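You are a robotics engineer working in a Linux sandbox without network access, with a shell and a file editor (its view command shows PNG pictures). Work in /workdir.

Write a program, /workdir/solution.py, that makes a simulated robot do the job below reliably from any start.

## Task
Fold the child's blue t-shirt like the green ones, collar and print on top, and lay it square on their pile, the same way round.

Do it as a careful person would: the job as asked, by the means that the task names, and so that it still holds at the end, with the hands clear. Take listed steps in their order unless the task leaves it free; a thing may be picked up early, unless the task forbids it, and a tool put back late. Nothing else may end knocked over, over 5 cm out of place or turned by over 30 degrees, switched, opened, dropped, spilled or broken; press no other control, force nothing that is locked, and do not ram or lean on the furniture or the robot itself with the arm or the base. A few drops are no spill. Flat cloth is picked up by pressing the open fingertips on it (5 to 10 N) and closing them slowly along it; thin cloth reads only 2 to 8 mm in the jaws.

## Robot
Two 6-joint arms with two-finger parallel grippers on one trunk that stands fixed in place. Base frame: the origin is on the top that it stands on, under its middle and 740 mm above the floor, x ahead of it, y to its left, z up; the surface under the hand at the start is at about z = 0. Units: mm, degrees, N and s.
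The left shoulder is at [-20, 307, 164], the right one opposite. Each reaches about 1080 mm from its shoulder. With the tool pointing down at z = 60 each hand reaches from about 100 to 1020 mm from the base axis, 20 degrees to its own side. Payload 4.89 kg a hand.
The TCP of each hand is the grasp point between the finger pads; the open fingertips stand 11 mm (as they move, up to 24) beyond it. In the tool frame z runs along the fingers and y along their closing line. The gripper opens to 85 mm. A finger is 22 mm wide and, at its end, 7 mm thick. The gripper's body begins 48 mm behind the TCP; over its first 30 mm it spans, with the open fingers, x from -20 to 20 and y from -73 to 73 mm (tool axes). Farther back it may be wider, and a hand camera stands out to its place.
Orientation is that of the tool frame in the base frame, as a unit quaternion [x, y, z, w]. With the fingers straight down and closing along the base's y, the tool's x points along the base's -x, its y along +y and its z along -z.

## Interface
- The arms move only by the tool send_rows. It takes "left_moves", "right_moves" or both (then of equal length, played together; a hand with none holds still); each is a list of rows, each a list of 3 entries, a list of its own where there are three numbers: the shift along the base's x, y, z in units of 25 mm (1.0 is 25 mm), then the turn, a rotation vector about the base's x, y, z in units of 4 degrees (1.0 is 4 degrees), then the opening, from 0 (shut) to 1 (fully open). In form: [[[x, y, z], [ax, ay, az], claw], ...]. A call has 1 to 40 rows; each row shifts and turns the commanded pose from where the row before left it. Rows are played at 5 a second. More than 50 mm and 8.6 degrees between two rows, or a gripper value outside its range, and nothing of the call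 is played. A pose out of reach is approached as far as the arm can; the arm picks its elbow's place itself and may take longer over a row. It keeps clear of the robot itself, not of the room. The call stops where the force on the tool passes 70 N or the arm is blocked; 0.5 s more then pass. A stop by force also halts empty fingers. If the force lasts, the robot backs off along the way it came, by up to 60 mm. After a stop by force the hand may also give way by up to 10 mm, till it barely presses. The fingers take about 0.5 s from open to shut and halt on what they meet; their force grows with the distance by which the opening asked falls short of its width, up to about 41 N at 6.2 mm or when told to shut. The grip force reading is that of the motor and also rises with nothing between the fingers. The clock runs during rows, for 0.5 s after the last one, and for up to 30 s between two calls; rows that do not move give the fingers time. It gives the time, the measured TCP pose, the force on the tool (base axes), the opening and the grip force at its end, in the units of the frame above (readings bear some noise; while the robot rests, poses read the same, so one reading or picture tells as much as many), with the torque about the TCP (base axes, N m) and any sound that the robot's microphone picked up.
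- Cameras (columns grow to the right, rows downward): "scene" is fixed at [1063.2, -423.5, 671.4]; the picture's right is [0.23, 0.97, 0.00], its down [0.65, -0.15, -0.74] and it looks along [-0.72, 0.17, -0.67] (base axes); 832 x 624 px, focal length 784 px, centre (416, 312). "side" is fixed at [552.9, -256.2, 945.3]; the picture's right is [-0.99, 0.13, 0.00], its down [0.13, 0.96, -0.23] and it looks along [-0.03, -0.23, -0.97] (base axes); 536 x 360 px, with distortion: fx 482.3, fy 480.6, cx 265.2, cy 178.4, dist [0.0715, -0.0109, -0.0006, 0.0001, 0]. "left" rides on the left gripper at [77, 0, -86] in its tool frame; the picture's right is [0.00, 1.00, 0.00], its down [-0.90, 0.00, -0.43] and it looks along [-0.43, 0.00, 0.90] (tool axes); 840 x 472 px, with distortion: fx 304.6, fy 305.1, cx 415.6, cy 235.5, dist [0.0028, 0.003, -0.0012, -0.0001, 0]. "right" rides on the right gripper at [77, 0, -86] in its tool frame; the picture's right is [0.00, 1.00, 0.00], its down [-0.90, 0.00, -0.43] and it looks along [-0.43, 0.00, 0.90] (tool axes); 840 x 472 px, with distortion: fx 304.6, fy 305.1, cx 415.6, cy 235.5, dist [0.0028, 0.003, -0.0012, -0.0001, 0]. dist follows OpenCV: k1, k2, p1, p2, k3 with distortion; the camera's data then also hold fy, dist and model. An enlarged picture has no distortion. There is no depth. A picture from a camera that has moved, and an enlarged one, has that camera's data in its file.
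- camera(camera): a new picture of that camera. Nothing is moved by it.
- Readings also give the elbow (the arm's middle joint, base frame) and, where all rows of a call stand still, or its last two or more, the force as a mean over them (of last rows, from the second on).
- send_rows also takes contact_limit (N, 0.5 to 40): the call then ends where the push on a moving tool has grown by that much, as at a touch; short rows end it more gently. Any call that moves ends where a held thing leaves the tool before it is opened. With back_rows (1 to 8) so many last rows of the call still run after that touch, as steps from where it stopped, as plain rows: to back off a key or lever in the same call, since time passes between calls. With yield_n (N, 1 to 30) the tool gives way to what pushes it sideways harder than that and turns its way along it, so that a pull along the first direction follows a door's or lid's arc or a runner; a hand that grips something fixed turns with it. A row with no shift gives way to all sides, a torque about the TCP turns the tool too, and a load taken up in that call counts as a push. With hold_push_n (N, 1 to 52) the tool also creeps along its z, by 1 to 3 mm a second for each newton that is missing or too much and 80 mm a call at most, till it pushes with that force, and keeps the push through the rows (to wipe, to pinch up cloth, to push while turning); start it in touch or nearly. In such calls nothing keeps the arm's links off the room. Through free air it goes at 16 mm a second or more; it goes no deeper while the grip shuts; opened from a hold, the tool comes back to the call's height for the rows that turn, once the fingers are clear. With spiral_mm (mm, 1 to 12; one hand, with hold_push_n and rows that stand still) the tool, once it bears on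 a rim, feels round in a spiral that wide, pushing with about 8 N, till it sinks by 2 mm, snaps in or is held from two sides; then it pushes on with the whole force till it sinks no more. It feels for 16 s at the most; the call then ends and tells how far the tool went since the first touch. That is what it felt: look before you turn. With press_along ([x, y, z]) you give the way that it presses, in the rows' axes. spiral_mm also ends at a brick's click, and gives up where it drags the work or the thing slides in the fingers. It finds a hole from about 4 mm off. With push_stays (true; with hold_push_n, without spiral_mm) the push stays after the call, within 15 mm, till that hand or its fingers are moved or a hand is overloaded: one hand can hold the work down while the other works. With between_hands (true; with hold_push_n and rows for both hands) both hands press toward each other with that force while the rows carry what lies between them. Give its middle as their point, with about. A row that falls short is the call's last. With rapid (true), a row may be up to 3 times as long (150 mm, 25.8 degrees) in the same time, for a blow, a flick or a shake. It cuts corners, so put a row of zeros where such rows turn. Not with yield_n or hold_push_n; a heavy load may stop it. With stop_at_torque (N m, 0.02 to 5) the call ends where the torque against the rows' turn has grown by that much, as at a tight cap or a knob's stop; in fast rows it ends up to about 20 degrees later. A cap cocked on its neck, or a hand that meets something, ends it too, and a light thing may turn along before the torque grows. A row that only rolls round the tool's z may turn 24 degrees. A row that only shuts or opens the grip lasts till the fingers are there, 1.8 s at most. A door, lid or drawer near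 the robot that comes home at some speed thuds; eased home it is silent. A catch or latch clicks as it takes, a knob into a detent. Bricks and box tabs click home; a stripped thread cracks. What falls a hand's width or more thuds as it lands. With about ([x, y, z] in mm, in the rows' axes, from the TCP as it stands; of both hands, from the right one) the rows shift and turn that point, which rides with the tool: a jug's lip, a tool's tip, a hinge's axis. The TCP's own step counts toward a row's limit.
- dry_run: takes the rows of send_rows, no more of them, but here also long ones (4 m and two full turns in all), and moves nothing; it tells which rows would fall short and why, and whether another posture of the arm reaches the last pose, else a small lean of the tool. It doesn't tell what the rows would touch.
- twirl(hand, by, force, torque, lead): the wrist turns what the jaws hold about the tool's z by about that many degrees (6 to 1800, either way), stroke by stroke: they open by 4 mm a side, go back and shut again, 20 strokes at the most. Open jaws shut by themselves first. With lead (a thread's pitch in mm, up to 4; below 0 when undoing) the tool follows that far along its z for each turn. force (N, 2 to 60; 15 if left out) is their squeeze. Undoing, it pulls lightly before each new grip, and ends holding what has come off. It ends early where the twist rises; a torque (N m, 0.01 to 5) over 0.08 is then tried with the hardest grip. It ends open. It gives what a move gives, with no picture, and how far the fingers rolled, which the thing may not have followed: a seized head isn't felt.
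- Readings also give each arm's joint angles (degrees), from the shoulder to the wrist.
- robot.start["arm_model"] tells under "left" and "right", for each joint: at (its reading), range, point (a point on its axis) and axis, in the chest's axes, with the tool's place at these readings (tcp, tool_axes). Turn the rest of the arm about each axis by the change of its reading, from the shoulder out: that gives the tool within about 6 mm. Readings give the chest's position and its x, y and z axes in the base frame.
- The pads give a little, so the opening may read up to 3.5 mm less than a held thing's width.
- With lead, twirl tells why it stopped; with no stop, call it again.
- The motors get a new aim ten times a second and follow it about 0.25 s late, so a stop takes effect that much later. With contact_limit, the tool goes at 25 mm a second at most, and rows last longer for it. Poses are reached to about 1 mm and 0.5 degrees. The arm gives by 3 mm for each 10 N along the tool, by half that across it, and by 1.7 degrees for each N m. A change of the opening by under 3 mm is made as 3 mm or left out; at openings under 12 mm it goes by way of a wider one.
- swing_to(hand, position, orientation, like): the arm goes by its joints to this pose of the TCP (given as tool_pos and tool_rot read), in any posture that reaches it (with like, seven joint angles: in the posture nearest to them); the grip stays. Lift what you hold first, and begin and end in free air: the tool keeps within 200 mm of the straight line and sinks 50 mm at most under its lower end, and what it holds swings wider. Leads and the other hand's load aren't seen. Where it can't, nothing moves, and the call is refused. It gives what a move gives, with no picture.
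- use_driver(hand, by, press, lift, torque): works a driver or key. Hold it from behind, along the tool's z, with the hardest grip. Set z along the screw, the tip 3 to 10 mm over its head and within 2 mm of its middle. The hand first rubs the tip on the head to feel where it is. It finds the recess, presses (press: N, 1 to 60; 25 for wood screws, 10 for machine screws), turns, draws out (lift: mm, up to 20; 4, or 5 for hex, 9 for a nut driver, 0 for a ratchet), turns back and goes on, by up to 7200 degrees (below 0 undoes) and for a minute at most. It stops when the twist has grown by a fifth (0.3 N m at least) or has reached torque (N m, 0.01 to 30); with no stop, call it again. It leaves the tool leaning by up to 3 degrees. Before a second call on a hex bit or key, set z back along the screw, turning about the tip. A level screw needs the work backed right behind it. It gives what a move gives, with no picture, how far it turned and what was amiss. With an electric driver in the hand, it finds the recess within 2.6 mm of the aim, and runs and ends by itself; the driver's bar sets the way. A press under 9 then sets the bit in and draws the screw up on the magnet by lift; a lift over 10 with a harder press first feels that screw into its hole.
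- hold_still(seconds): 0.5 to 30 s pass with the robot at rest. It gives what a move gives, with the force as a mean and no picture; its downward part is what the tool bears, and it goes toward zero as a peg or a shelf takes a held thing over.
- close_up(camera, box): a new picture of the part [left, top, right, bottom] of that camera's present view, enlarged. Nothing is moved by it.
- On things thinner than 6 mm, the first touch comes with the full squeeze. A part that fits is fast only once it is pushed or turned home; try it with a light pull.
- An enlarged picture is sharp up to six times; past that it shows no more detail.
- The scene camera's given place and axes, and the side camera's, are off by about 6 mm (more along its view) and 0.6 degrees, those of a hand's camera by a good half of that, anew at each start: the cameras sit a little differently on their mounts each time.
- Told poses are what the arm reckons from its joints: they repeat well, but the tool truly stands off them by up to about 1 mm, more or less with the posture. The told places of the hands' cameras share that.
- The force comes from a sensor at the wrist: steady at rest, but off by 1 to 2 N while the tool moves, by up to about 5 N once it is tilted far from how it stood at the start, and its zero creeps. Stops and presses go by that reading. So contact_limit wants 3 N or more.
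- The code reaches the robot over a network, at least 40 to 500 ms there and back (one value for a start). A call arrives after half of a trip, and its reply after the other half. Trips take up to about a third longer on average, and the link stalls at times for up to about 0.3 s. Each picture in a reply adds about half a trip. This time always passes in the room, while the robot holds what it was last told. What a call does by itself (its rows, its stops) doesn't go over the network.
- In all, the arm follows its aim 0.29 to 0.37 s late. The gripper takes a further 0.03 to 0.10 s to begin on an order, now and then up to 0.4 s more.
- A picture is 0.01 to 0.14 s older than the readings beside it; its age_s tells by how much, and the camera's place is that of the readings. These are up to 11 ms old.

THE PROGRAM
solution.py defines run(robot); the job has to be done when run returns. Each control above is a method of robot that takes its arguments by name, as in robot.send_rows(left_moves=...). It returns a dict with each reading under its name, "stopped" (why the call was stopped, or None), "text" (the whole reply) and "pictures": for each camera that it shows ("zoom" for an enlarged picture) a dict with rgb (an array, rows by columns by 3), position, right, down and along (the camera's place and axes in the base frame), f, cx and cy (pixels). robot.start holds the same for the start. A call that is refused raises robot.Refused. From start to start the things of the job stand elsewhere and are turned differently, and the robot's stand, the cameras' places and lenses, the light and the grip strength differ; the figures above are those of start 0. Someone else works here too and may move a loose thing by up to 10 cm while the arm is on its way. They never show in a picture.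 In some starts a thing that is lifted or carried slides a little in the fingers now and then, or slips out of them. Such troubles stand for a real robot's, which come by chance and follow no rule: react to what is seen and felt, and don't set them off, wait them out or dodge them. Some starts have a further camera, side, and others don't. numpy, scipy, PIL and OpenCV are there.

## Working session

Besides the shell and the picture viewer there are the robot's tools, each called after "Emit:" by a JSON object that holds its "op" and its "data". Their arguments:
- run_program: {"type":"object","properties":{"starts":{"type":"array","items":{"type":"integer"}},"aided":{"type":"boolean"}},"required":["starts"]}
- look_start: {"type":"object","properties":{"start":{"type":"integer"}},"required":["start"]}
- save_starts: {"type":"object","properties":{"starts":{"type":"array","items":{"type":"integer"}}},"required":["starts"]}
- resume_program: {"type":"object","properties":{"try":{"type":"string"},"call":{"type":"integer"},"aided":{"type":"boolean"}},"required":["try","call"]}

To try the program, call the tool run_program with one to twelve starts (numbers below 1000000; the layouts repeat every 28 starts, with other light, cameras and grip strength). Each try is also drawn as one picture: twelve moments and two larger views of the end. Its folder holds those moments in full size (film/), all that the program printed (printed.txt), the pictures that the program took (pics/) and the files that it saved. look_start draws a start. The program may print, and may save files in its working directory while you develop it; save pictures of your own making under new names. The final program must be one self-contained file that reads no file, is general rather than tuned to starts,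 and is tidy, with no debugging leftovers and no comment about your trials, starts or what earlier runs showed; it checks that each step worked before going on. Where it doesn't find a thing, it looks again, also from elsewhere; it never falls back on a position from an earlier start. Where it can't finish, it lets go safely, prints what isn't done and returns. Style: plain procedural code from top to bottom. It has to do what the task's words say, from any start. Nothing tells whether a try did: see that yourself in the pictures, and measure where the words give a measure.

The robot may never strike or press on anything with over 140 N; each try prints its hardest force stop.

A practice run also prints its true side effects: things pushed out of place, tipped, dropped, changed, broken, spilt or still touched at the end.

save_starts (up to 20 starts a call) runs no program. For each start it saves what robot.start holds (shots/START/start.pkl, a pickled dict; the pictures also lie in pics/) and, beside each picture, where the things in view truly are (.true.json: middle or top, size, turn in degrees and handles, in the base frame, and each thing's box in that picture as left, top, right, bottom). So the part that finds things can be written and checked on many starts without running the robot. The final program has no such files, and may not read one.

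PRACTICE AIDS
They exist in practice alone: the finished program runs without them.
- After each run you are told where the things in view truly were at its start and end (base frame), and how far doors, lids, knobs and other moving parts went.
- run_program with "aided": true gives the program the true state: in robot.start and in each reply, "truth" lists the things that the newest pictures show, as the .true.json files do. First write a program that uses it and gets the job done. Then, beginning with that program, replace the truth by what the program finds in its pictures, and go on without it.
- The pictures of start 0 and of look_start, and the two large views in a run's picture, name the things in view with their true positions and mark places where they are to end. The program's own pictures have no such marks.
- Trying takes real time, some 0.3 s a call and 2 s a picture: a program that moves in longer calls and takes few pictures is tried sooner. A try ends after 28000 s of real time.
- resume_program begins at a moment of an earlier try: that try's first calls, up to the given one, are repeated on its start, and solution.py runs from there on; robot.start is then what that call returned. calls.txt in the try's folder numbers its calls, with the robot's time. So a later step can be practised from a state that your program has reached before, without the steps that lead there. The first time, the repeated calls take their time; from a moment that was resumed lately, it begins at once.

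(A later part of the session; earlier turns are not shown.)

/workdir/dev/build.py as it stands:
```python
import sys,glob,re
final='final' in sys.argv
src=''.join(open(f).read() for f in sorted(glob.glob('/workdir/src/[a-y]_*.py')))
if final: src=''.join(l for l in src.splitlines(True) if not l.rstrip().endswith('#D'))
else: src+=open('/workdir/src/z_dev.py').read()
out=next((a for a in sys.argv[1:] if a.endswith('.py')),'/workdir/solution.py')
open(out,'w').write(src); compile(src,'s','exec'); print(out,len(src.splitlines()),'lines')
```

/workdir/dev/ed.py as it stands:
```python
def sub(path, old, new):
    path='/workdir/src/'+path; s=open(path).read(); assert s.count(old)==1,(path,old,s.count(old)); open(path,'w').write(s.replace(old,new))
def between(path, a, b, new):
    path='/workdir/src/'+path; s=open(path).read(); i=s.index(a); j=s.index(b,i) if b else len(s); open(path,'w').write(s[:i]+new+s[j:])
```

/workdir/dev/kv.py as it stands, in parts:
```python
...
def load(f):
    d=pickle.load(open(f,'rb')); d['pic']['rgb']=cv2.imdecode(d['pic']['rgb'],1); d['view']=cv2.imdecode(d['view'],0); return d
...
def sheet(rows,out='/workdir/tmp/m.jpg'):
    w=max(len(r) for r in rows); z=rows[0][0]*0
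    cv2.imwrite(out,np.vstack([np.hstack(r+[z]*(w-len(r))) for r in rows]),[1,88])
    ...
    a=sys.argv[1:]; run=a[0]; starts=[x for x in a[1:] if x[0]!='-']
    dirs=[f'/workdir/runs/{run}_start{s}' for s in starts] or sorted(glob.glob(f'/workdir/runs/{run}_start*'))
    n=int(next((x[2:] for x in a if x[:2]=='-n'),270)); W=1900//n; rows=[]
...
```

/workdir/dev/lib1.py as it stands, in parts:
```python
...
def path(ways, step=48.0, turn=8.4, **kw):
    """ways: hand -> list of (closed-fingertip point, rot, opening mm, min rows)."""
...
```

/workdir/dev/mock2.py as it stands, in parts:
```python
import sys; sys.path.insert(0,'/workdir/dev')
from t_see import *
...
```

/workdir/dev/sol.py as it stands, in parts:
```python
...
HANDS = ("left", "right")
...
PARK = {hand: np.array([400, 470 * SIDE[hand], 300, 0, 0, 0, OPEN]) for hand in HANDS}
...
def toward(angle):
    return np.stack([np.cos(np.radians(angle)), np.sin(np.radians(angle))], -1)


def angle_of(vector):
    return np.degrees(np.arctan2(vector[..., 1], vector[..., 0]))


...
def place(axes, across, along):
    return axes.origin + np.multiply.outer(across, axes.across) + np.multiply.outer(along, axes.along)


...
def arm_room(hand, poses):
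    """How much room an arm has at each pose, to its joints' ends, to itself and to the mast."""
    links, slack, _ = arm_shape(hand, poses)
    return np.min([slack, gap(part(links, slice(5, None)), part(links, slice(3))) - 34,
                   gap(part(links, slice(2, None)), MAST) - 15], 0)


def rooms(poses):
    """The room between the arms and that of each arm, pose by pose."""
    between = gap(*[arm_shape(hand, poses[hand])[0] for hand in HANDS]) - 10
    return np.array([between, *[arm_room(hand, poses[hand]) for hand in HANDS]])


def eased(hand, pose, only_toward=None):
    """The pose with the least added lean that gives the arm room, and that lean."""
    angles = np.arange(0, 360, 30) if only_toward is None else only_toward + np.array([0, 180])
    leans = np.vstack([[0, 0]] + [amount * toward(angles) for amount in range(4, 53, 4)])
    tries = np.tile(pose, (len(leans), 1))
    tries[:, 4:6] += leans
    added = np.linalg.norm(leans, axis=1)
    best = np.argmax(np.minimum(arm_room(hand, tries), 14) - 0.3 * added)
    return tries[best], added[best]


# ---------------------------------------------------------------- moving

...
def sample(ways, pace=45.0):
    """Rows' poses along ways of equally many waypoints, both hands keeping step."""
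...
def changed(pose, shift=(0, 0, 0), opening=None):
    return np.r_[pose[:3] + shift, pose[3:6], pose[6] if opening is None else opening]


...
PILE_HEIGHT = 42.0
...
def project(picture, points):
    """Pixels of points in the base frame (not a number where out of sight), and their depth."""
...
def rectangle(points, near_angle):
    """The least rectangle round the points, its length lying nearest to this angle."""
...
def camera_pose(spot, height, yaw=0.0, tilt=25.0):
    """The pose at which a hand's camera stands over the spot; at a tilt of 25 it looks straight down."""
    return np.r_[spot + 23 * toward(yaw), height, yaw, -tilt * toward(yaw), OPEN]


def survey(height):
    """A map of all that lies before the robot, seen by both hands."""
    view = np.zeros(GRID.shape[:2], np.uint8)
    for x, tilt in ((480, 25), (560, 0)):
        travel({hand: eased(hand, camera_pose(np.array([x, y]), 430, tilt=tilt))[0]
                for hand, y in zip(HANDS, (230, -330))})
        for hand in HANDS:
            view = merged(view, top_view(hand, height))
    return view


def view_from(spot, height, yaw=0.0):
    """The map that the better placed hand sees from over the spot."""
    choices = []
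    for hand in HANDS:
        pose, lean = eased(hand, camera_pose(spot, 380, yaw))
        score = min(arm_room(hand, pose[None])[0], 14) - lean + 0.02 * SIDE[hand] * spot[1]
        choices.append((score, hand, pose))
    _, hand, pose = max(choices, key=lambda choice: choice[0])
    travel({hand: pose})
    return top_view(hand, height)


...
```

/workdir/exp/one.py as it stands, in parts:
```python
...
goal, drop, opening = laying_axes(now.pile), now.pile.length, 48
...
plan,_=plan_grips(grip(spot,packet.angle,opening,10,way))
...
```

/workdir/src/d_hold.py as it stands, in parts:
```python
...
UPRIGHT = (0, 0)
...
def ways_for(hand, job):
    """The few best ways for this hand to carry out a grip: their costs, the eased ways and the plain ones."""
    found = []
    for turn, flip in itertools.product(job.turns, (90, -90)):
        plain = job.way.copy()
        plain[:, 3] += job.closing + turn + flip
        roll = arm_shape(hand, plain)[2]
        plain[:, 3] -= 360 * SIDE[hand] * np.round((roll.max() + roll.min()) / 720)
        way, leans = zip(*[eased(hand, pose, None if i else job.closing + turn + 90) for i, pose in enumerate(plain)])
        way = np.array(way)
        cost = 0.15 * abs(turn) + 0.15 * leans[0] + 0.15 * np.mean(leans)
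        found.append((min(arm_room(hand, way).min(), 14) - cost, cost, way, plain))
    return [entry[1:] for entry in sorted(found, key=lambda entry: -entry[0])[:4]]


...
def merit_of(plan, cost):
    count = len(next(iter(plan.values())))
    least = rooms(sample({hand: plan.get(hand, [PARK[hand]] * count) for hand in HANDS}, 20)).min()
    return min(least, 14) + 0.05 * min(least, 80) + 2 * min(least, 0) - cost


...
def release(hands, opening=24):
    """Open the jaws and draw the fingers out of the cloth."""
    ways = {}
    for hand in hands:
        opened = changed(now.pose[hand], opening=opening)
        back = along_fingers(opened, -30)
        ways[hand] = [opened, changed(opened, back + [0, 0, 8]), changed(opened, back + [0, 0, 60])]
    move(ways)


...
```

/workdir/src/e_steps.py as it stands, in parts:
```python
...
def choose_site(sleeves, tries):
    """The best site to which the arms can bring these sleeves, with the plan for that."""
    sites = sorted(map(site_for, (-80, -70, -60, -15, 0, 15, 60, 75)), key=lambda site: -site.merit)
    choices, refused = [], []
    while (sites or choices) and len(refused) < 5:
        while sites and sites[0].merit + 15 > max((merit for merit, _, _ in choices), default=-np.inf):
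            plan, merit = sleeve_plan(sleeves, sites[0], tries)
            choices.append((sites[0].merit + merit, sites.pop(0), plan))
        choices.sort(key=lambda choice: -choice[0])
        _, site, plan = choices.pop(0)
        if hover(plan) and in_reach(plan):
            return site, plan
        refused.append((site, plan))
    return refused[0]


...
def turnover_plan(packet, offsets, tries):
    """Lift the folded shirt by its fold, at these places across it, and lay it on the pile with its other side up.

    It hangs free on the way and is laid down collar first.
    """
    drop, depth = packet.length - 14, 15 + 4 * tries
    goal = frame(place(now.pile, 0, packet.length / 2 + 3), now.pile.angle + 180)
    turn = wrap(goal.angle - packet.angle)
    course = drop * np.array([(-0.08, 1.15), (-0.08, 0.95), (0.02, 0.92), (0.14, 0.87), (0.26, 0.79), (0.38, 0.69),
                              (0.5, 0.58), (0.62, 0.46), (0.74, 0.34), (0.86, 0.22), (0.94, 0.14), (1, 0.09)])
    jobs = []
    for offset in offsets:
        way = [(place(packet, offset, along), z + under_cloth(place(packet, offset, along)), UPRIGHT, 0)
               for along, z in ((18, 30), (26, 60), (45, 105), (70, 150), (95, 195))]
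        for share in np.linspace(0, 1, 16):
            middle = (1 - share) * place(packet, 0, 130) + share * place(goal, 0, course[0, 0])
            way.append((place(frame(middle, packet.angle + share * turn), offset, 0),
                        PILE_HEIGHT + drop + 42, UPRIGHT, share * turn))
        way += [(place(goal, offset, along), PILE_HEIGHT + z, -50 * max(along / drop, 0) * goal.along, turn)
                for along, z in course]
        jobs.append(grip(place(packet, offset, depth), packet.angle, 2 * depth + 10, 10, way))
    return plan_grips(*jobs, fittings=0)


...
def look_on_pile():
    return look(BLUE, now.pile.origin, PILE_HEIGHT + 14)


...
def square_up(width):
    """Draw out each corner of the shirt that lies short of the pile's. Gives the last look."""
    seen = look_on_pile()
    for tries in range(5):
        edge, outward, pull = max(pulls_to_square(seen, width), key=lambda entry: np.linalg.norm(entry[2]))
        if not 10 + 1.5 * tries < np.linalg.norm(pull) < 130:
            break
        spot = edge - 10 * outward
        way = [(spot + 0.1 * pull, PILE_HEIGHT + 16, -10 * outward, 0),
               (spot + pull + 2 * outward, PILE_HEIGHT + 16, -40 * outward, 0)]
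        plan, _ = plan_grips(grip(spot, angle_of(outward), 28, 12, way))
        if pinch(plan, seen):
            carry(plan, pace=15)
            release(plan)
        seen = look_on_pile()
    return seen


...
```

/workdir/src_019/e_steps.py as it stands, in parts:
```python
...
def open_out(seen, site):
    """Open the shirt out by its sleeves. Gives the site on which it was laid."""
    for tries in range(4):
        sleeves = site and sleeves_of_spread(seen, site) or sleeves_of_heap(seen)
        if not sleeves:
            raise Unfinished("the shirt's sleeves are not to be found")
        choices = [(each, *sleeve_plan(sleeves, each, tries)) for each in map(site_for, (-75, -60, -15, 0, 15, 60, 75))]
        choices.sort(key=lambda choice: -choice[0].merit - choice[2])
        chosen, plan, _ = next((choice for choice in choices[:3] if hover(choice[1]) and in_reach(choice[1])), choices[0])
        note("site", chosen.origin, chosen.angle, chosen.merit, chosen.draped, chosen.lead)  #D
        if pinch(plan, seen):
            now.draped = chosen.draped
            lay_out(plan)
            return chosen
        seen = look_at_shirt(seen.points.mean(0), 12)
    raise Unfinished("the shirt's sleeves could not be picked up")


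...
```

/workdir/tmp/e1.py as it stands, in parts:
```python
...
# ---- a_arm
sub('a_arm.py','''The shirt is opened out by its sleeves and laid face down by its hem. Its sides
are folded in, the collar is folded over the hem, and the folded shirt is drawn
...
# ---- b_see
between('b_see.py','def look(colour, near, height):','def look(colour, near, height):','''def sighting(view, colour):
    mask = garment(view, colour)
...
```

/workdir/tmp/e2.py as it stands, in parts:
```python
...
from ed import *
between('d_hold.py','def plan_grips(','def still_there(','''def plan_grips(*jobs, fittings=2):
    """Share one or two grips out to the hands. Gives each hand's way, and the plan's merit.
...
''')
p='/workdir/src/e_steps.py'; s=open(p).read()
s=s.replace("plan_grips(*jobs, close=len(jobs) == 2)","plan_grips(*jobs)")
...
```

```bash
cd /workdir && export OMP_NUM_THREADS=1 OPENBLAS_NUM_THREADS=1 && cat > /tmp/e.py <<'EOF'
import sys; sys.path.insert(0,'/workdir/dev')
from ed import *
between('a_arm.py','def eased(','# ---------------------------------------------------------------- moving','''def eased(hand, poses, first_toward=None):
    """The poses with the least and steadiest added lean that gives the arm room, and the amounts added.

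    The first pose may be held to lean only toward a given angle, or away from it.
    """
    angles = np.arange(0, 360, 30) + (first_toward or 0)
    leans = np.vstack([[0, 0]] + [amount * toward(angles) for amount in range(4, 53, 4)])
    added = np.linalg.norm(leans, axis=1)
    tries = np.array(poses, float)[:, None] + np.pad(leans, ((0, 0), (4, 1)))
    cost = 0.3 * added - np.minimum(arm_room(hand, tries.reshape(-1, 7)), 14).reshape(len(tries), -1)
    if first_toward is not None:
        cost[0, np.abs(leans @ toward(first_toward + 90)) > 1] = np.inf
    jumps = 0.02 * ((leans[:, None] - leans) ** 2).sum(-1)
    for step in range(1, len(tries)):
        cost[step] += (cost[step - 1] + jumps).min(1)
    picks = [np.argmin(cost[-1])]
    for earlier in cost[-2::-1]:
        picks.insert(0, np.argmin(earlier + jumps[picks[0]]))
    return tries[np.arange(len(tries)), picks], added[picks]


''')
sub('b_see.py','eased(hand, camera_pose(np.array([x, y]), 430, tilt=tilt))[0]\n','eased(hand, [camera_pose(np.array([x, y]), 430, tilt=tilt)])[0][0]\n')
sub('b_see.py','pose, lean = eased(hand, camera_pose(spot, 380, yaw))','(pose,), (lean,) = eased(hand, [camera_pose(spot, 380, yaw)])')
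sub('d_hold.py','''        way, leans = zip(*[eased(hand, pose, None if i else job.closing + turn + 90) for i, pose in enumerate(plain)])
        way = np.array(way)
''','''        way, leans = eased(hand, plain, job.closing + turn + 90)
''')
sub('d_hold.py','''    least = rooms(sample({hand: plan.get(hand, [PARK[hand]] * count) for hand in HANDS}, 20)).min()
    return min(least, 14) + 0.05 * min(least, 80) + 2 * min(least, 0) - cost
''','''    poses = sample({hand: plan.get(hand, [PARK[hand]] * count) for hand in HANDS}, 20)
    least, crossed = rooms(poses).min(), (poses["right"] - poses["left"])[:, 1].max()
    return min(least, 14) + 0.05 * min(least, 80) + 2 * min(least, 0) - 0.2 * max(crossed - 150, 0) - cost
''')
sub('d_hold.py','''        ways[hand] = [opened, changed(opened, back + [0, 0, 8]), changed(opened, back + [0, 0, 60])]
''','''        ways[hand] = [opened, *eased(hand, [changed(opened, back + [0, 0, rise]) for rise in (8, 60)])[0]]
''')
sub('e_steps.py','(-80, -70, -60, -15, 0, 15, 60, 75)','(-75, -60, -15, 0, 15, 60, 75)')
sub('e_steps.py','''                        PILE_HEIGHT + drop + 42, UPRIGHT, share * turn))''','''                        PILE_HEIGHT + drop + 42, -12 * share * goal.along, share * turn))''')
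sub('e_steps.py','-50 * max(along / drop, 0) * goal.along, turn)','-(15 + 35 * along / drop) * goal.along, turn)')
sub('e_steps.py','angle_of(outward), 28, 12, way))','angle_of(outward), 28, 12, way, turns=(0, -25, 25, 90)))')
EOF
python /tmp/e.py && python dev/build.py /workdir/dev/sol.py && (python dev/mock2.py 0 1 2 3 4 5 6 7 8 9 10 11 12 13 > tmp/mA.txt 2>&1 & python dev/mock2.py 14 15 16 17 18 19 20 21 22 23 24 25 26 27 > tmp/mB.txt 2>&1; wait; cat tmp/mA.txt tmp/mB.txt)
```

```text
/workdir/dev/sol.py 1247 lines
0 st 8 site ((284 212) -75 0 175) T157 cpu48 pics29 op [0, 25, 17, 18, 17, 68, 84, 91] tr [-6, 14, 27, 31, 17, 25, 99, 99] plans [15, 14, 14, 9, -455, 17, 18, 18] hands [2, 1, 1, 1] op1 [('r', 0, 10), ('l', 8, 10)]
1 st 8 site ((140 -15) 0.0 0 175) T173 cpu36 pics29 op [4, 20, 45, 48, 31, 12, 52, 0] tr [-9, 44, 42, 51, 31, 31, 68, 6] plans [15, 16, 16, 15, -399, 13, 16, -6] hands [2, 1, 1, 1] op1 [('l', 11, 10), ('r', 33, 10)]
2 st 8 site ((217 -139) 60 0 175) T173 cpu11 pics29 op [10, 11, 12, 12, 12, 13, 68, 11] tr [25, 51, 26, 99, 12, 5, 15, 32] plans [14, 5, 12, 12, -180, 13, 17, 8] hands [2, 1, 1, 1] op1 [('l', 0, 10), ('r', 0, 10)]
3 st 8 site ((140 -15) 0.0 0 175) T170 cpu42 pics29 op [10, 20, 45, 48, 31, 61, 59, -6] tr [4, 44, 42, 51, 31, 31, 81, -8] plans [15, 16, 16, 15, -94, 17, 17, 12] hands [2, 1, 1, 1] op1 [('l', 39, 10), ('r', 0, 10)]
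4 st 8 site ((284 212) -75 0 175) T172 cpu39 pics29 op [0, 25, 17, 18, 17, 26, 12, 12] tr [21, 14, 27, 30, 17, 24, 25, 14] plans [15, 14, 14, 9, -452, 15, 8, 8] hands [2, 1, 1, 1] op1 [('r', 0, 10), ('l', 0, 10)]
5 st 8 site ((100 35) 0.0 1 175) T166 cpu10 pics32 op [44, 14, 13, 20, 14, 16, 99, 99] tr [45, 77, 52, 16, 31, 31, 16, 45] plans [17, 14, 13, 15, 14, 14, 18, 18] hands [2, 2, 1, 1] op1 [('l', 0, 10), ('r', 0, 10)]
6 st 8 site ((100 -20) 0.0 1 175) T166 cpu8 pics32 op [20, 14, 33, 18, 17, 16, 39, 99] tr [45, 71, 33, 18, 33, 33, 16, 47] plans [15, 14, 16, 14, 14, 15, 16, 18] hands [2, 2, 1, 1] op1 [('l', 0, 10), ('r', 0, 10)]
7 st 8 site ((284 212) -75 0 175) T159 cpu62 pics29 op [4, 25, 17, 18, 17, 87, 97, 99] tr [1, 9, 27, 30, 17, 25, 99, 99] plans [15, 14, 14, 9, -415, 18, 18, 18] hands [2, 1, 1, 1] op1 [('l', 15, 10), ('r', 4, 10)]
8 st 8 site ((140 -15) 0.0 0 175) T164 cpu29 pics29 op [17, 20, 45, 48, 31, 22, 29, 14] tr [10, 44, 42, 51, 31, 31, 47, 32] plans [15, 16, 16, 15, -227, 15, 15, 4] hands [2, 1, 1, 1] op1 [('l', 15, 10), ('r', 12, 10)]
9 st 8 site ((100 -25) 0.0 1 175) T163 cpu10 pics32 op [45, 11, 28, 13, 15, 13, 95, 99] tr [17, 73, 33, 38, 31, 31, 17, 17] plans [16, 14, 16, 13, 14, 14, 18, 18] hands [2, 2, 1, 1] op1 [('l', 0, 10), ('r', 0, 10)]
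10 st 8 site ((140 -15) 0.0 0 175) T172 cpu23 pics29 op [8, 20, 45, 48, 31, 17, 21, 13] tr [-2, 44, 42, 51, 31, 31, 40, 47] plans [15, 16, 16, 15, -379, 12, 15, 13] hands [2, 1, 1, 1] op1 [('l', 24, 10), ('r', 0, 10)]
11 st 8 site ((140 -15) 0.0 0 175) T177 cpu29 pics29 op [11, 20, 45, 48, 31, 12, 16, 16] tr [1, 44, 42, 51, 31, 31, 35, 19] plans [15, 16, 16, 15, -76, 1, 14, 14] hands [2, 1, 1, 1] op1 [('l', 28, 10), ('r', 0, 10)]
12 st 8 site ((100 0.0) 0.0 1 175) T167 cpu9 pics32 op [45, 23, 27, 28, 28, 15, 25, 67] tr [48, 62, 36, 37, 33, 33, 16, 42] plans [16, 15, 15, 15, 15, 15, 15, 18] hands [2, 2, 1, 1] op1 [('l', 0, 10), ('r', 0, 10)]
13 st 8 site ((163 -71) 15 0 175) T190 cpu40 pics29 op [14, 17, 57, 52, 31, 28, 17, 17] tr [8, 31, 20, 34, 31, 25, 33, 17] plans [14, 15, 16, 15, -440, 15, 15, 15] hands [2, 1, 1, 1] op1 [('l', 41, 10), ('r', 16, 10)]
14 st 8 site ((274 212) -75 0 175) T159 cpu61 pics29 op [5, 17, 12, 15, 17, 82, 99, 99] tr [-1, 9, 19, 26, 17, 25, 99, 99] plans [15, 13, 14, 9, -798, 18, 18, 18] hands [2, 1, 1, 1] op1 [('l', 21, 10), ('r', 2, 10)]
15 st 8 site ((95 -50) 0.0 1 130) T168 cpu15 pics31 op [1, 11, 2, 13, 15, 40, 33, 50] tr [73, 77, 30, 13, 28, 29, 86, 39] plans [14, 14, 10, 6, -4, 16, 16, 18] hands [2, 1, 1, 1] op1 [('l', 0, 10), ('r', 0, 10)]
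16 st 8 site ((319 -292) 75 0 175) T167 cpu34 pics29 op [1, 26, 16, 13, 6, 99, 27, 86] tr [24, 64, 32, 98, 6, 28, 63, 41] plans [15, 13, 13, 6, -81, 18, 15, 18] hands [2, 1, 1, 1] op1 [('l', 16, 10), ('r', 0, 10)]
17 st 8 site ((284 212) -75 0 175) T156 cpu42 pics29 op [0, 25, 17, 18, 17, 56, 78, 38] tr [20, 14, 27, 30, 17, 24, 99, 66] plans [15, 14, 14, 9, -298, 16, 17, 15] hands [2, 1, 1, 1] op1 [('r', 0, 10), ('l', 0, 10)]
18 st 8 site ((100 0.0) 0.0 1 175) T171 cpu8 pics32 op [20, 23, 28, 29, 28, 12, 99, 99] tr [19, 62, 36, 37, 33, 33, 12, 19] plans [14, 15, 15, 15, 15, 14, 18, 18] hands [2, 2, 1, 1] op1 [('l', 3, 10), ('r', 0, 10)]
19 st 8 site ((140 -15) 0.0 0 175) T176 cpu9 pics29 op [16, 20, 45, 48, 31, 14, 12, 12] tr [0, 44, 42, 51, 31, 31, 26, 14] plans [15, 16, 16, 15, -269, 8, 10, 10] hands [2, 1, 1, 1] op1 [('l', 0, 10), ('r', 0, 10)]
20 st 8 site ((100 0.0) 0.0 1 175) T171 cpu8 pics32 op [27, 23, 26, 27, 28, -10, 95, 99] tr [23, 62, 36, 37, 33, 33, -10, 23] plans [15, 15, 15, 15, 15, 13, 18, 18] hands [2, 2, 1, 1] op1 [('l', 0, 10), ('r', 0, 10)]
21 st 8 site ((100 -25) 0.0 1 160) T164 cpu9 pics32 op [19, 11, 29, 13, 15, 18, 6, 55] tr [67, 73, 27, 39, 31, 31, 21, 18] plans [0, 14, 16, 13, 14, 14, 14, 18] hands [2, 2, 1, 1] op1 [('l', 4, 10), ('r', 0, 10)]
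22 st 8 site ((100 0.0) 0.0 1 175) T166 cpu10 pics32 op [32, 23, 25, 26, 28, 12, 99, 99] tr [16, 62, 36, 37, 33, 33, 12, 16] plans [15, 15, 15, 15, 15, 14, 18, 18] hands [2, 2, 1, 1] op1 [('l', 0, 10), ('r', 0, 10)]
23 st 8 site ((95 -50) 0.0 1 175) T170 cpu16 pics32 op [13, 11, 0, 13, 15, 13, 99, 99] tr [48, 85, 30, 12, 28, 29, 15, 48] plans [14, 14, 14, 10, 6, 14, 18, 18] hands [2, 2, 1, 1] op1 [('l', 0, 10), ('r', 0, 10)]
24 st 8 site ((140 -15) 0.0 0 175) T176 cpu28 pics29 op [12, 20, 45, 48, 31, 14, 19, 19] tr [3, 44, 42, 51, 31, 31, 32, 21] plans [15, 16, 16, 15, -50, 14, 14, 14] hands [2, 1, 1, 1] op1 [('l', 32, 10), ('r', 0, 10)]
25 st 8 site ((100 -55) 0.0 1 175) T171 cpu16 pics32 op [13, 12, 1, 12, 7, 16, 83, 99] tr [28, 85, 29, 13, 31, 31, 20, 41] plans [14, 14, 14, 9, 8, 14, 18, 18] hands [2, 2, 1, 1] op1 [('l', 0, 10), ('r', 4, 10)]
26 st 8 site ((140 -15) 0.0 0 175) T184 cpu28 pics29 op [6, 20, 45, 48, 31, 46, -3, -3] tr [-8, 44, 42, 51, 31, 31, -4, -5] plans [15, 16, 16, 15, -55, 16, 11, 11] hands [2, 1, 1, 1] op1 [('l', 10, 10), ('r', 12, 10)]
27 st 8 site ((100 -15) 0.0 1 175) T164 cpu8 pics32 op [59, 12, 35, 20, 19, 18, 99, 99] tr [44, 69, 33, 20, 31, 31, 20, 44] plans [17, 14, 15, 15, 15, 15, 18, 18] hands [2, 2, 1, 1] op1 [('l', 0, 10), ('r', 0, 10)]
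```

```bash
cd /workdir && python dev/build.py && cp -r src src_023
```

```text
/workdir/solution.py 1247 lines
```

Emit:
{"op": "run_program", "data": {"starts": [1051,1043,1024,1010,1019,1033], "aided": true}}

```text
start 1051: the program ran to its end; ended at 373 s after 163 calls; force stops 0; side effects: none; picture: runs/023_start1051/film.png
truly, at the start (base frame, mm): blue t-shirt middle [218.0, 187.0, 21.0], its own corners (two of the hem, then the upper outer ends) [[236.0, 150.0, 3.0], [261.0, 153.0, 2.0], [287.0, 254.0, 1.0], [212.0, 50.0, 2.0]], the middle of its top edge [179.0, 157.0, 1.0], 29% lying open; folded green t-shirt middle [366.0, -16.0, 31.0], turned 162.0 degrees; folded green t-shirt middle [365.0, -24.0, 10.0], turned 159.0 degrees
truly, at the end (base frame, mm): blue t-shirt middle [373.0, -20.0, 60.0], its own corners (two of the hem, then the upper outer ends) [[394.0, -63.0, 43.0], [329.0, -32.0, 45.0], [411.0, -82.0, 57.0], [331.0, -68.0, 60.0]], the middle of its top edge [378.0, -82.0, 43.0], 27% lying open
Not done: the shirt does not lie square on the pile.

start 1043: the program ran to its end; ended at 240 s after 108 calls; force stops 0; side effects: none; picture: runs/023_start1043/film.png
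truly, at the start (base frame, mm): blue t-shirt middle [674.0, -366.0, 21.0], its own corners (two of the hem, then the upper outer ends) [[648.0, -399.0, 3.0], [661.0, -419.0, 2.0], [764.0, -400.0, 1.0], [547.0, -420.0, 2.0]], the middle of its top edge [630.0, -344.0, 1.0], 29% lying open; folded green t-shirt middle [434.0, -579.0, 31.0], turned 69.0 degrees; folded green t-shirt middle [424.0, -578.0, 10.0], turned 66.0 degrees
truly, at the end (base frame, mm): blue t-shirt middle [438.0, -583.0, 57.0], its own corners (two of the hem, then the upper outer ends) [[345.0, -596.0, 44.0], [359.0, -542.0, 54.0], [390.0, -628.0, 74.0], [434.0, -529.0, 51.0]], the middle of its top edge [338.0, -538.0, 43.0], 26% lying open; folded green t-shirt middle [434.0, -579.0, 31.0], turned 69.0 degrees; folded green t-shirt middle [424.0, -578.0, 10.0], turned 66.0 degrees

start 1024: the program ran to its end; ended at 264 s after 94 calls; force stops 0; side effects: none; picture: runs/023_start1024/film.png
truly, at the start (base frame, mm): blue t-shirt middle [264.0, 314.0, 21.0], its own corners (two of the hem, then the upper outer ends) [[306.0, 313.0, 3.0], [314.0, 336.0, 2.0], [237.0, 406.0, 1.0], [383.0, 244.0, 2.0]], the middle of its top edge [273.0, 265.0, 1.0], 28% lying open; folded green t-shirt middle [517.0, 275.0, 31.0], turned 166.0 degrees; folded green t-shirt middle [517.0, 265.0, 10.0], turned 164.0 degrees
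truly, at the end (base frame, mm): blue t-shirt middle [362.0, -160.0, 6.0], its own corners (two of the hem, then the upper outer ends) [[145.0, -279.0, 4.0], [149.0, -107.0, 19.0], [445.0, -168.0, 20.0], [424.0, -354.0, 17.0]], the middle of its top edge [553.0, -139.0, 2.0], 70% lying open; folded green t-shirt middle [517.0, 275.0, 31.0], turned 166.0 degrees; folded green t-shirt middle [517.0, 265.0, 10.0], turned 164.0 degrees
Not done: a side of the shirt could not be folded in.

start 1010: the program ran to its end; ended at 347 s after 166 calls; force stops 0; side effects: none; picture: runs/023_start1010/film.png
truly, at the start (base frame, mm): blue t-shirt middle [356.0, 7.0, 21.0], its own corners (two of the hem, then the upper outer ends) [[320.0, -14.0, 3.0], [325.0, -38.0, 2.0], [428.0, -57.0, 1.0], [219.0, 4.0, 2.0]], the middle of its top edge [324.0, 44.0, 1.0], 28% lying open
truly, at the end (base frame, mm): blue t-shirt middle [113.0, -203.0, 58.0], its own corners (two of the hem, then the upper outer ends) [[27.0, -180.0, 45.0], [102.0, -170.0, 43.0], [39.0, -190.0, 65.0], [102.0, -142.0, 42.0]], the middle of its top edge [40.0, -123.0, 41.0], 26% lying open

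start 1019: the program ran to its end; ended at 259 s after 91 calls; force stops 0; side effects: none; picture: runs/023_start1019/film.png
truly, at the start (base frame, mm): blue t-shirt middle [550.0, -327.0, 21.0], its own corners (two of the hem, then the upper outer ends) [[514.0, -346.0, 3.0], [518.0, -370.0, 2.0], [620.0, -393.0, 1.0], [413.0, -326.0, 2.0]], the middle of its top edge [519.0, -289.0, 1.0], 28% lying open; folded green t-shirt middle [316.0, -507.0, 31.0], turned 64.0 degrees; folded green t-shirt middle [303.0, -508.0, 10.0], turned 62.0 degrees
truly, at the end (base frame, mm): blue t-shirt middle [317.0, -510.0, 57.0], its own corners (two of the hem, then the upper outer ends) [[217.0, -519.0, 46.0], [251.0, -456.0, 51.0], [244.0, -534.0, 69.0], [314.0, -466.0, 50.0]], the middle of its top edge [209.0, -461.0, 41.0], 27% lying open; folded green t-shirt middle [316.0, -507.0, 31.0], turned 64.0 degrees; folded green t-shirt middle [303.0, -508.0, 10.0], turned 62.0 degrees

start 1033: the program ran to its end; ended at 242 s after 100 calls; force stops 0; side effects: none; picture: runs/023_start1033/film.png
truly, at the start (base frame, mm): blue t-shirt middle [172.0, 190.0, 21.0], its own corners (two of the hem, then the upper outer ends) [[180.0, 149.0, 3.0], [205.0, 146.0, 2.0], [256.0, 238.0, 1.0], [132.0, 58.0, 2.0]], the middle of its top edge [127.0, 170.0, 1.0], 29% lying open; folded green t-shirt middle [453.0, -33.0, 31.0], turned 134.0 degrees; folded green t-shirt middle [448.0, -42.0, 10.0], turned 131.0 degrees
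truly, at the end (base frame, mm): blue t-shirt middle [461.0, -29.0, 56.0], its own corners (two of the hem, then the upper outer ends) [[437.0, -155.0, 53.0], [349.0, -24.0, 53.0], [453.0, -96.0, 62.0], [422.0, -25.0, 60.0]], the middle of its top edge [393.0, -112.0, 43.0], 28% lying open
```

```bash
cd /workdir; cat > dev/sm.sh <<'EOF'
#!/bin/bash
run=$1; shift
for s in "$@"; do echo == $s; awk '/^   T/{t=$(NF-1)"/"$NF; next} /^  #/{n=$1; if ($0 ~ /stopped/ && $0 !~ /changed by as much/) print substr($0,1,250); next} /^  pic/{k=$2; next} /^plan/{p=p" "$2; next} /^still/{if ($3>300) print; next} /^dry every/{next} {print substr($0,1,150), "  [k" k, n, t, (p? "plans" p:"") "]"; p=""}' runs/${run}_start$s/log.txt; done
EOF
chmod +x dev/sm.sh; dev/sm.sh 023 1051 1043 1024 1010 1019 1033
cat > dev/ends.py <<'EOF'
"""ends.py RUN starts: views on the pile"""
import sys; sys.path.insert(0,'/workdir/dev')
from kv import *
run=sys.argv[1]; t=[]; n=380
starts=[x for x in sys.argv[2:] if x[0]!='-'] or [d.split('start')[-1] for d in sorted(glob.glob(f'/workdir/runs/{run}_start*'))]
for s in starts:
    fs=sorted(glob.glob(f'/workdir/runs/{run}_start{s}/k_*look_on_pile.pkl'))
    for f in (fs if '-a' in sys.argv else fs[-1:]):
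        k=load(f); b=k['pile']; p=k['pic']
        u=np.linspace(-150,150,n); G=place(b,*np.meshgrid(u,-u))
        q=np.nan_to_num(project(p,np.dstack([G,np.full((n,n),54)]))[0],nan=-9).astype(np.float32)
        im=cv2.remap(p['rgb'][...,::-1].copy(),q[...,0],q[...,1],cv2.INTER_CUBIC)
        im=np.clip(im*(190/np.percentile(im,85)),0,255).astype(np.uint8)
        for e,c in((0,(255,0,255)),(15,(0,255,255))):
            w,l=(189/2+e)*n/300,(229/2+e)*n/300; cv2.rectangle(im,(int(n/2-w),int(n/2-l)),(int(n/2+w),int(n/2+l)),c,1)
        cv2.putText(im,s+' '+f.split('k_')[1][:3],(5,18),0,.6,(0,0,255),2); t.append(im)
sheet([t[i:i+5] for i in range(0,len(t),5)])
EOF
export OMP_NUM_THREADS=1 OPENBLAS_NUM_THREADS=1; python dev/ends.py 023 -a
```

```text
== 1051
table (-148 -378) 45 696 1620   [k3 #4 0.29/67 ]
pile (367 -20) -108 191 231   [k4 #7 0.29/67 ]
site (95 -50) 0.0 22 True 145   [k5 #11 0.29/67 plans 15]
hem (234 -28) -4.8 275 0.9 -2.7   [k9 #28 0.57/56 ]
hem (96 -58) -2.5 303 1.0 -1.9   [k12 #43 0.87/50 plans 13]
spread (96 -58) 0.8 437 (408 396) -233 233 128568   [k12 #43 0.87/50 ]
beyond -1 61   [k12 #43 0.87/50 ]
beyond -1 145   [k12 #43 0.87/50 ]
body (98 -49) -0.4   [k15 #54 0.69/63 plans 15]
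beyond -1 -6.5   [k15 #54 0.69/63 ]
beyond -1 8.1   [k15 #54 0.69/63 ]
beyond 1 61   [k15 #54 0.69/63 ]
beyond 1 144   [k15 #54 0.69/63 ]
body (98 -60) 1.5   [k18 #66 0.51/68 plans 13]
beyond 1 -0.7   [k18 #66 0.51/68 ]
beyond 1 11   [k18 #66 0.51/68 ]
strip (90 -62) 2.1 435   [k18 #66 0.51/68 ]
drawn (1.2 131)   [k22 #75 0.43/277 plans 2.5]
strip (217 -55) -0.9 226   [k23 #80 0.28/79 ]
packet (215 -54) -0.8 183 223 -2.2 190 38608   [k23 #80 0.28/79 ]
packet (215 -54) 0.9 180 223 -2.2 189 38412   [k25 #90 0.28/79 plans -3.2 18]
pile now ((367 -7.4) -107 188 213)   [k28 #99 0.13/298 plans -8.1 18]
pulls (39 0.0 55 9.4) 23   [k29 #104 0.22/122 ]
pulls (38 0.0 8.9 0.0) 6.3   [k31 #115 0.25/93 plans 16]
pulls (1.8 0.3 27 5.0) -0.3   [k33 #126 0.25/94 plans 18]
pulls (21 3.2 6.8 3.2) -3.2   [k35 #137 0.26/87 plans 16]
pulls (0.0 6.3 16 12) -6.3   [k37 #149 0.25/91 plans 18]
beyond the pile (12 16 -7.2 7.4) 38832 1067   [k39 #161 0.27/87 plans 16]
== 1043
table (-10 163) 45 2118 828   [k3 #4 0.29/67 ]
pile (437 -582) 159 187 224   [k4 #7 0.29/67 ]
site (284 212) -75 62 False 175   [k5 #11 0.29/67 plans -31 -31 -31 -3.4 -35 7.7 -86]
hem (343 50) -79 299 1.0 -15   [k8 #24 0.63/35 ]
hem (286 220) -72 310 1.0 -4.3   [k11 #37 0.95/22 plans 16]
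spread (286 220) -75 419 (385 392) -241 241 138780   [k11 #37 0.95/22 ]
beyond -1 71   [k11 #37 0.95/22 ]
beyond -1 150   [k11 #37 0.95/22 ]
body (300 225) -76   [k14 #48 0.72/30 plans 15]
beyond -1 -13   [k14 #48 0.72/30 ]
beyond -1 -8.0   [k14 #48 0.72/30 ]
beyond 1 67   [k14 #48 0.72/30 ]
beyond 1 149   [k14 #48 0.72/30 ]
body (293 223) -76   [k17 #59 0.50/30 plans 15]
beyond 1 0.1   [k17 #59 0.50/30 ]
beyond 1 -1.7   [k17 #59 0.50/30 ]
strip (287 234) -76 429   [k17 #59 0.50/30 ]
strip (336 21) -74 199   [k20 #70 0.25/42 plans 8.4]
packet (332 25) -73 176 207 -73 179 34932   [k20 #70 0.25/42 ]
pile now ((434 -579) 159 189 221)   [k23 #79 0.09/296 plans -403 18]
pulls (11 5.3 8.8 0.0) 6.2   [k24 #84 0.25/81 ]
pulls (5.7 0.0 13 5.8) 4.5   [k26 #95 0.26/80 plans 18]
pulls (12 5.1 3.3 2.1) 3.3   [k28 #106 0.26/79 plans 18]
beyond the pile (-2.4 -6.7 5.1 -1.4) 35976 1006   [k28 #106 0.26/79 ]
== 1024
table (-181 -420) 0.0 1794 1884   [k3 #4 0.28/67 ]
pile (519 272) -104 188 226   [k4 #7 0.28/67 ]
site (160 -145) 0.0 70 False 175   [k5 #11 0.28/67 plans 6.8 6.7 6.8 6.8 6.8]
hem (351 -130) -3.6 293 1.0 -16   [k9 #27 0.60/35 ]
hem (147 -139) 0.8 304 1.0 -1.6   [k12 #41 0.91/28 plans 15]
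spread (147 -139) 0.8 418 (385 390) -223 237 134376   [k12 #41 0.91/28 ]
beyond -1 66   [k12 #41 0.91/28 ]
beyond -1 131   [k12 #41 0.91/28 ]
body (145 -129) 0.2   [k15 #52 0.70/38 plans 14]
beyond -1 -16   [k15 #52 0.70/38 ]
beyond -1 -11   [k15 #52 0.70/38 ]
beyond 1 69   [k15 #52 0.70/38 ]
beyond 1 144   [k15 #52 0.70/38 ]
body (144 -127) 0.2   [k16 #60 0.70/38 plans 7.9]
beyond 1 71   [k16 #60 0.70/38 ]
beyond 1 144   [k16 #60 0.70/38 ]
  #63 t=177.8 real 2 (l (181 -270 164) w34.8 F (1.2 0.9 0.0) off0) (r (438 -347 98) w32.9 F (0.2 -0.8 -0.2) off0) stopped in row 1 (left hand): the arm was blocked (arm near the other arm); the commanded pose is now the meas
body (145 -128) 0.3   [k17 #68 0.70/38 plans 8.1]
beyond 1 70   [k17 #68 0.70/38 ]
beyond 1 145   [k17 #68 0.70/38 ]
  #73 t=205.0 real 2 (l (181 -262 156) w37.2 F (1.0 -0.1 0.1) off0) (r (436 -350 103) w37.9 F (-0.2 -0.6 0.1) off8) stopped in row 1 (left hand): the arm was blocked (arm near the other arm); the commanded pose is now the meas
body (145 -127) 0.3   [k18 #76 0.70/38 plans 8.6]
beyond 1 69   [k18 #76 0.70/38 ]
beyond 1 146   [k18 #76 0.70/38 ]
body (144 -125) -0.0   [k19 #84 0.70/38 plans 9.1]
beyond 1 73   [k19 #84 0.70/38 ]
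beyond 1 147   [k19 #84 0.70/38 ]
body (145 -129) 0.4   [k20 #92 0.70/38 plans 9.0]
== 1010
table (-146 388) 45 1608 702   [k3 #4 0.28/67 ]
pile (120 -209) 142 186 228   [k6 #11 0.28/67 ]
site (93 44) 15 38 False 175   [k7 #16 0.28/67 plans 15 13]
hem (249 114) 11 289 1.0 -18   [k11 #32 0.62/31 ]
hem (71 56) 12 302 1.0 -5.4   [k15 #47 0.96/35 plans 14]
spread (71 56) 13 426 (394 401) -245 250 143292   [k15 #47 0.96/35 ]
beyond -1 66   [k15 #47 0.96/35 ]
beyond -1 154   [k15 #47 0.96/35 ]
body (66 64) 13   [k19 #61 0.77/28 plans 7.5]
beyond -1 8.6   [k19 #61 0.77/28 ]
beyond -1 2.9   [k19 #61 0.77/28 ]
beyond 1 66   [k19 #61 0.77/28 ]
beyond 1 160   [k19 #61 0.77/28 ]
body (69 57) 13   [k22 #72 0.51/37 plans 10]
beyond 1 -17   [k22 #72 0.51/37 ]
beyond 1 -11   [k22 #72 0.51/37 ]
strip (63 68) 12 429   [k22 #72 0.51/37 ]
dry right hand would fall short: row 1, 2, 3 (row 1: the arm would meet the robot's body; short by 35.0 mm and 0.0 degrees; another posture of the arm   [k24 #74 0.51/37 plans -25]
strip (259 111) 12 216   [k25 #86 0.27/39 ]
packet (255 110) 12 182 223 11 185 37572   [k25 #86 0.27/39 ]
pile now ((120 -213) 144 191 220)   [k28 #95 0.11/310 plans -119 14]
pulls (20 32 22 26) 9.1   [k31 #104 0.20/98 ]
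pulls (22 11 33 46) 20   [k35 #118 0.22/94 plans 11]
pulls (20 11 23 0.7) 15   [k39 #133 0.25/86 plans 17]
pulls (29 15 10 0.0) 10   [k43 #148 0.26/81 plans 16]
dry right hand would fall short: row 40 (row 40: the arm would meet the robot's body; short by 16.0 mm and 5.0 degrees; no clear posture reaches the l   [k44 #150 0.26/81 plans -78]
pulls (15 13 15 0.0) 5.5   [k47 #164 0.26/86 ]
beyond the pile (15 -7.4 4.9 -6.1) 36080 926   [k47 #164 0.26/86 ]
== 1019
table (-97 182) 45 1968 828   [k3 #4 0.28/67 ]
pile (315 -507) 155 186 224   [k4 #7 0.28/67 ]
site (135 -75) 0.0 84 False 175   [k5 #11 0.28/67 plans -2.9 -2.9 -2.9 1.7]
hem (290 -52) -1.9 302 1.0 -8.5   [k8 #25 0.66/30 ]
hem (128 -74) 0.2 307 1.0 -2.0   [k12 #40 0.96/25 plans 15]
spread (128 -74) -0.3 425 (391 396) -233 243 138492   [k12 #40 0.96/25 ]
beyond -1 67   [k12 #40 0.96/25 ]
beyond -1 142   [k12 #40 0.96/25 ]
body (126 -62) -1.4   [k15 #52 0.75/23 plans 14]
beyond -1 -1.8   [k15 #52 0.75/23 ]
beyond -1 -1.1   [k15 #52 0.75/23 ]
beyond 1 67   [k15 #52 0.75/23 ]
beyond 1 152   [k15 #52 0.75/23 ]
body (126 -69) -1.0   [k18 #64 0.52/29 plans 13]
beyond 1 1.7   [k18 #64 0.52/29 ]
beyond 1 -7.4   [k18 #64 0.52/29 ]
strip (119 -69) -0.4 427   [k18 #64 0.52/29 ]
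strip (326 -72) -1.1 213   [k21 #75 0.27/34 plans 15]
packet (322 -73) -1.9 172 218 -1.1 180 36144   [k21 #75 0.27/34 ]
pile now ((313 -508) 154 188 217)   [k24 #84 0.09/308 plans -74 11]
pulls (4.7 0.4 8.2 0.0) 4.4   [k25 #89 0.27/80 ]
beyond the pile (-3.7 -4.4 3.8 -5.0) 36212 965   [k25 #89 0.27/80 ]
== 1033
table (-144 -382) 45 696 1620   [k3 #4 0.29/67 ]
pile (455 -32) -136 189 226   [k4 #7 0.29/67 ]
site (100 -55) 0.0 36 True 175   [k5 #11 0.29/67 plans 14]
hem (269 -34) -5.5 273 1.0 -18   [k9 #27 0.58/63 ]
hem (94 -52) -1.7 305 1.0 -1.9   [k13 #42 0.90/64 plans 15]
spread (94 -52) 1.3 435 (405 409) -231 233 133136   [k13 #42 0.90/64 ]
beyond -1 63   [k13 #42 0.90/64 ]
beyond -1 144   [k13 #42 0.90/64 ]
body (95 -43) 0.0   [k17 #55 0.71/64 plans 15]
beyond -1 0.2   [k17 #55 0.71/64 ]
beyond -1 6.9   [k17 #55 0.71/64 ]
beyond 1 63   [k17 #55 0.71/64 ]
beyond 1 146   [k17 #55 0.71/64 ]
body (98 -53) 1.5   [k20 #66 0.49/77 plans 13]
beyond 1 -8.3   [k20 #66 0.49/77 ]
beyond 1 -1.3   [k20 #66 0.49/77 ]
strip (95 -47) 1.2 430   [k20 #66 0.49/77 ]
drawn (1.0 -6.9)   [k24 #76 0.30/272 plans 5.1]
strip (142 -44) 0.5 214   [k25 #81 0.26/49 ]
packet (139 -42) 0.9 182 211 1.0 189 36204   [k25 #81 0.26/49 ]
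pile now ((461 -27) -135 195 212)   [k29 #93 0.10/302 plans 15]
pulls (6.2 0.0 3.9 0.0) -0.0   [k30 #98 0.28/79 ]
beyond the pile (10 12 -0.6 -0.5) 40420 952   [k30 #98 0.28/79 ]
```

View /workdir/tmp/m.jpg

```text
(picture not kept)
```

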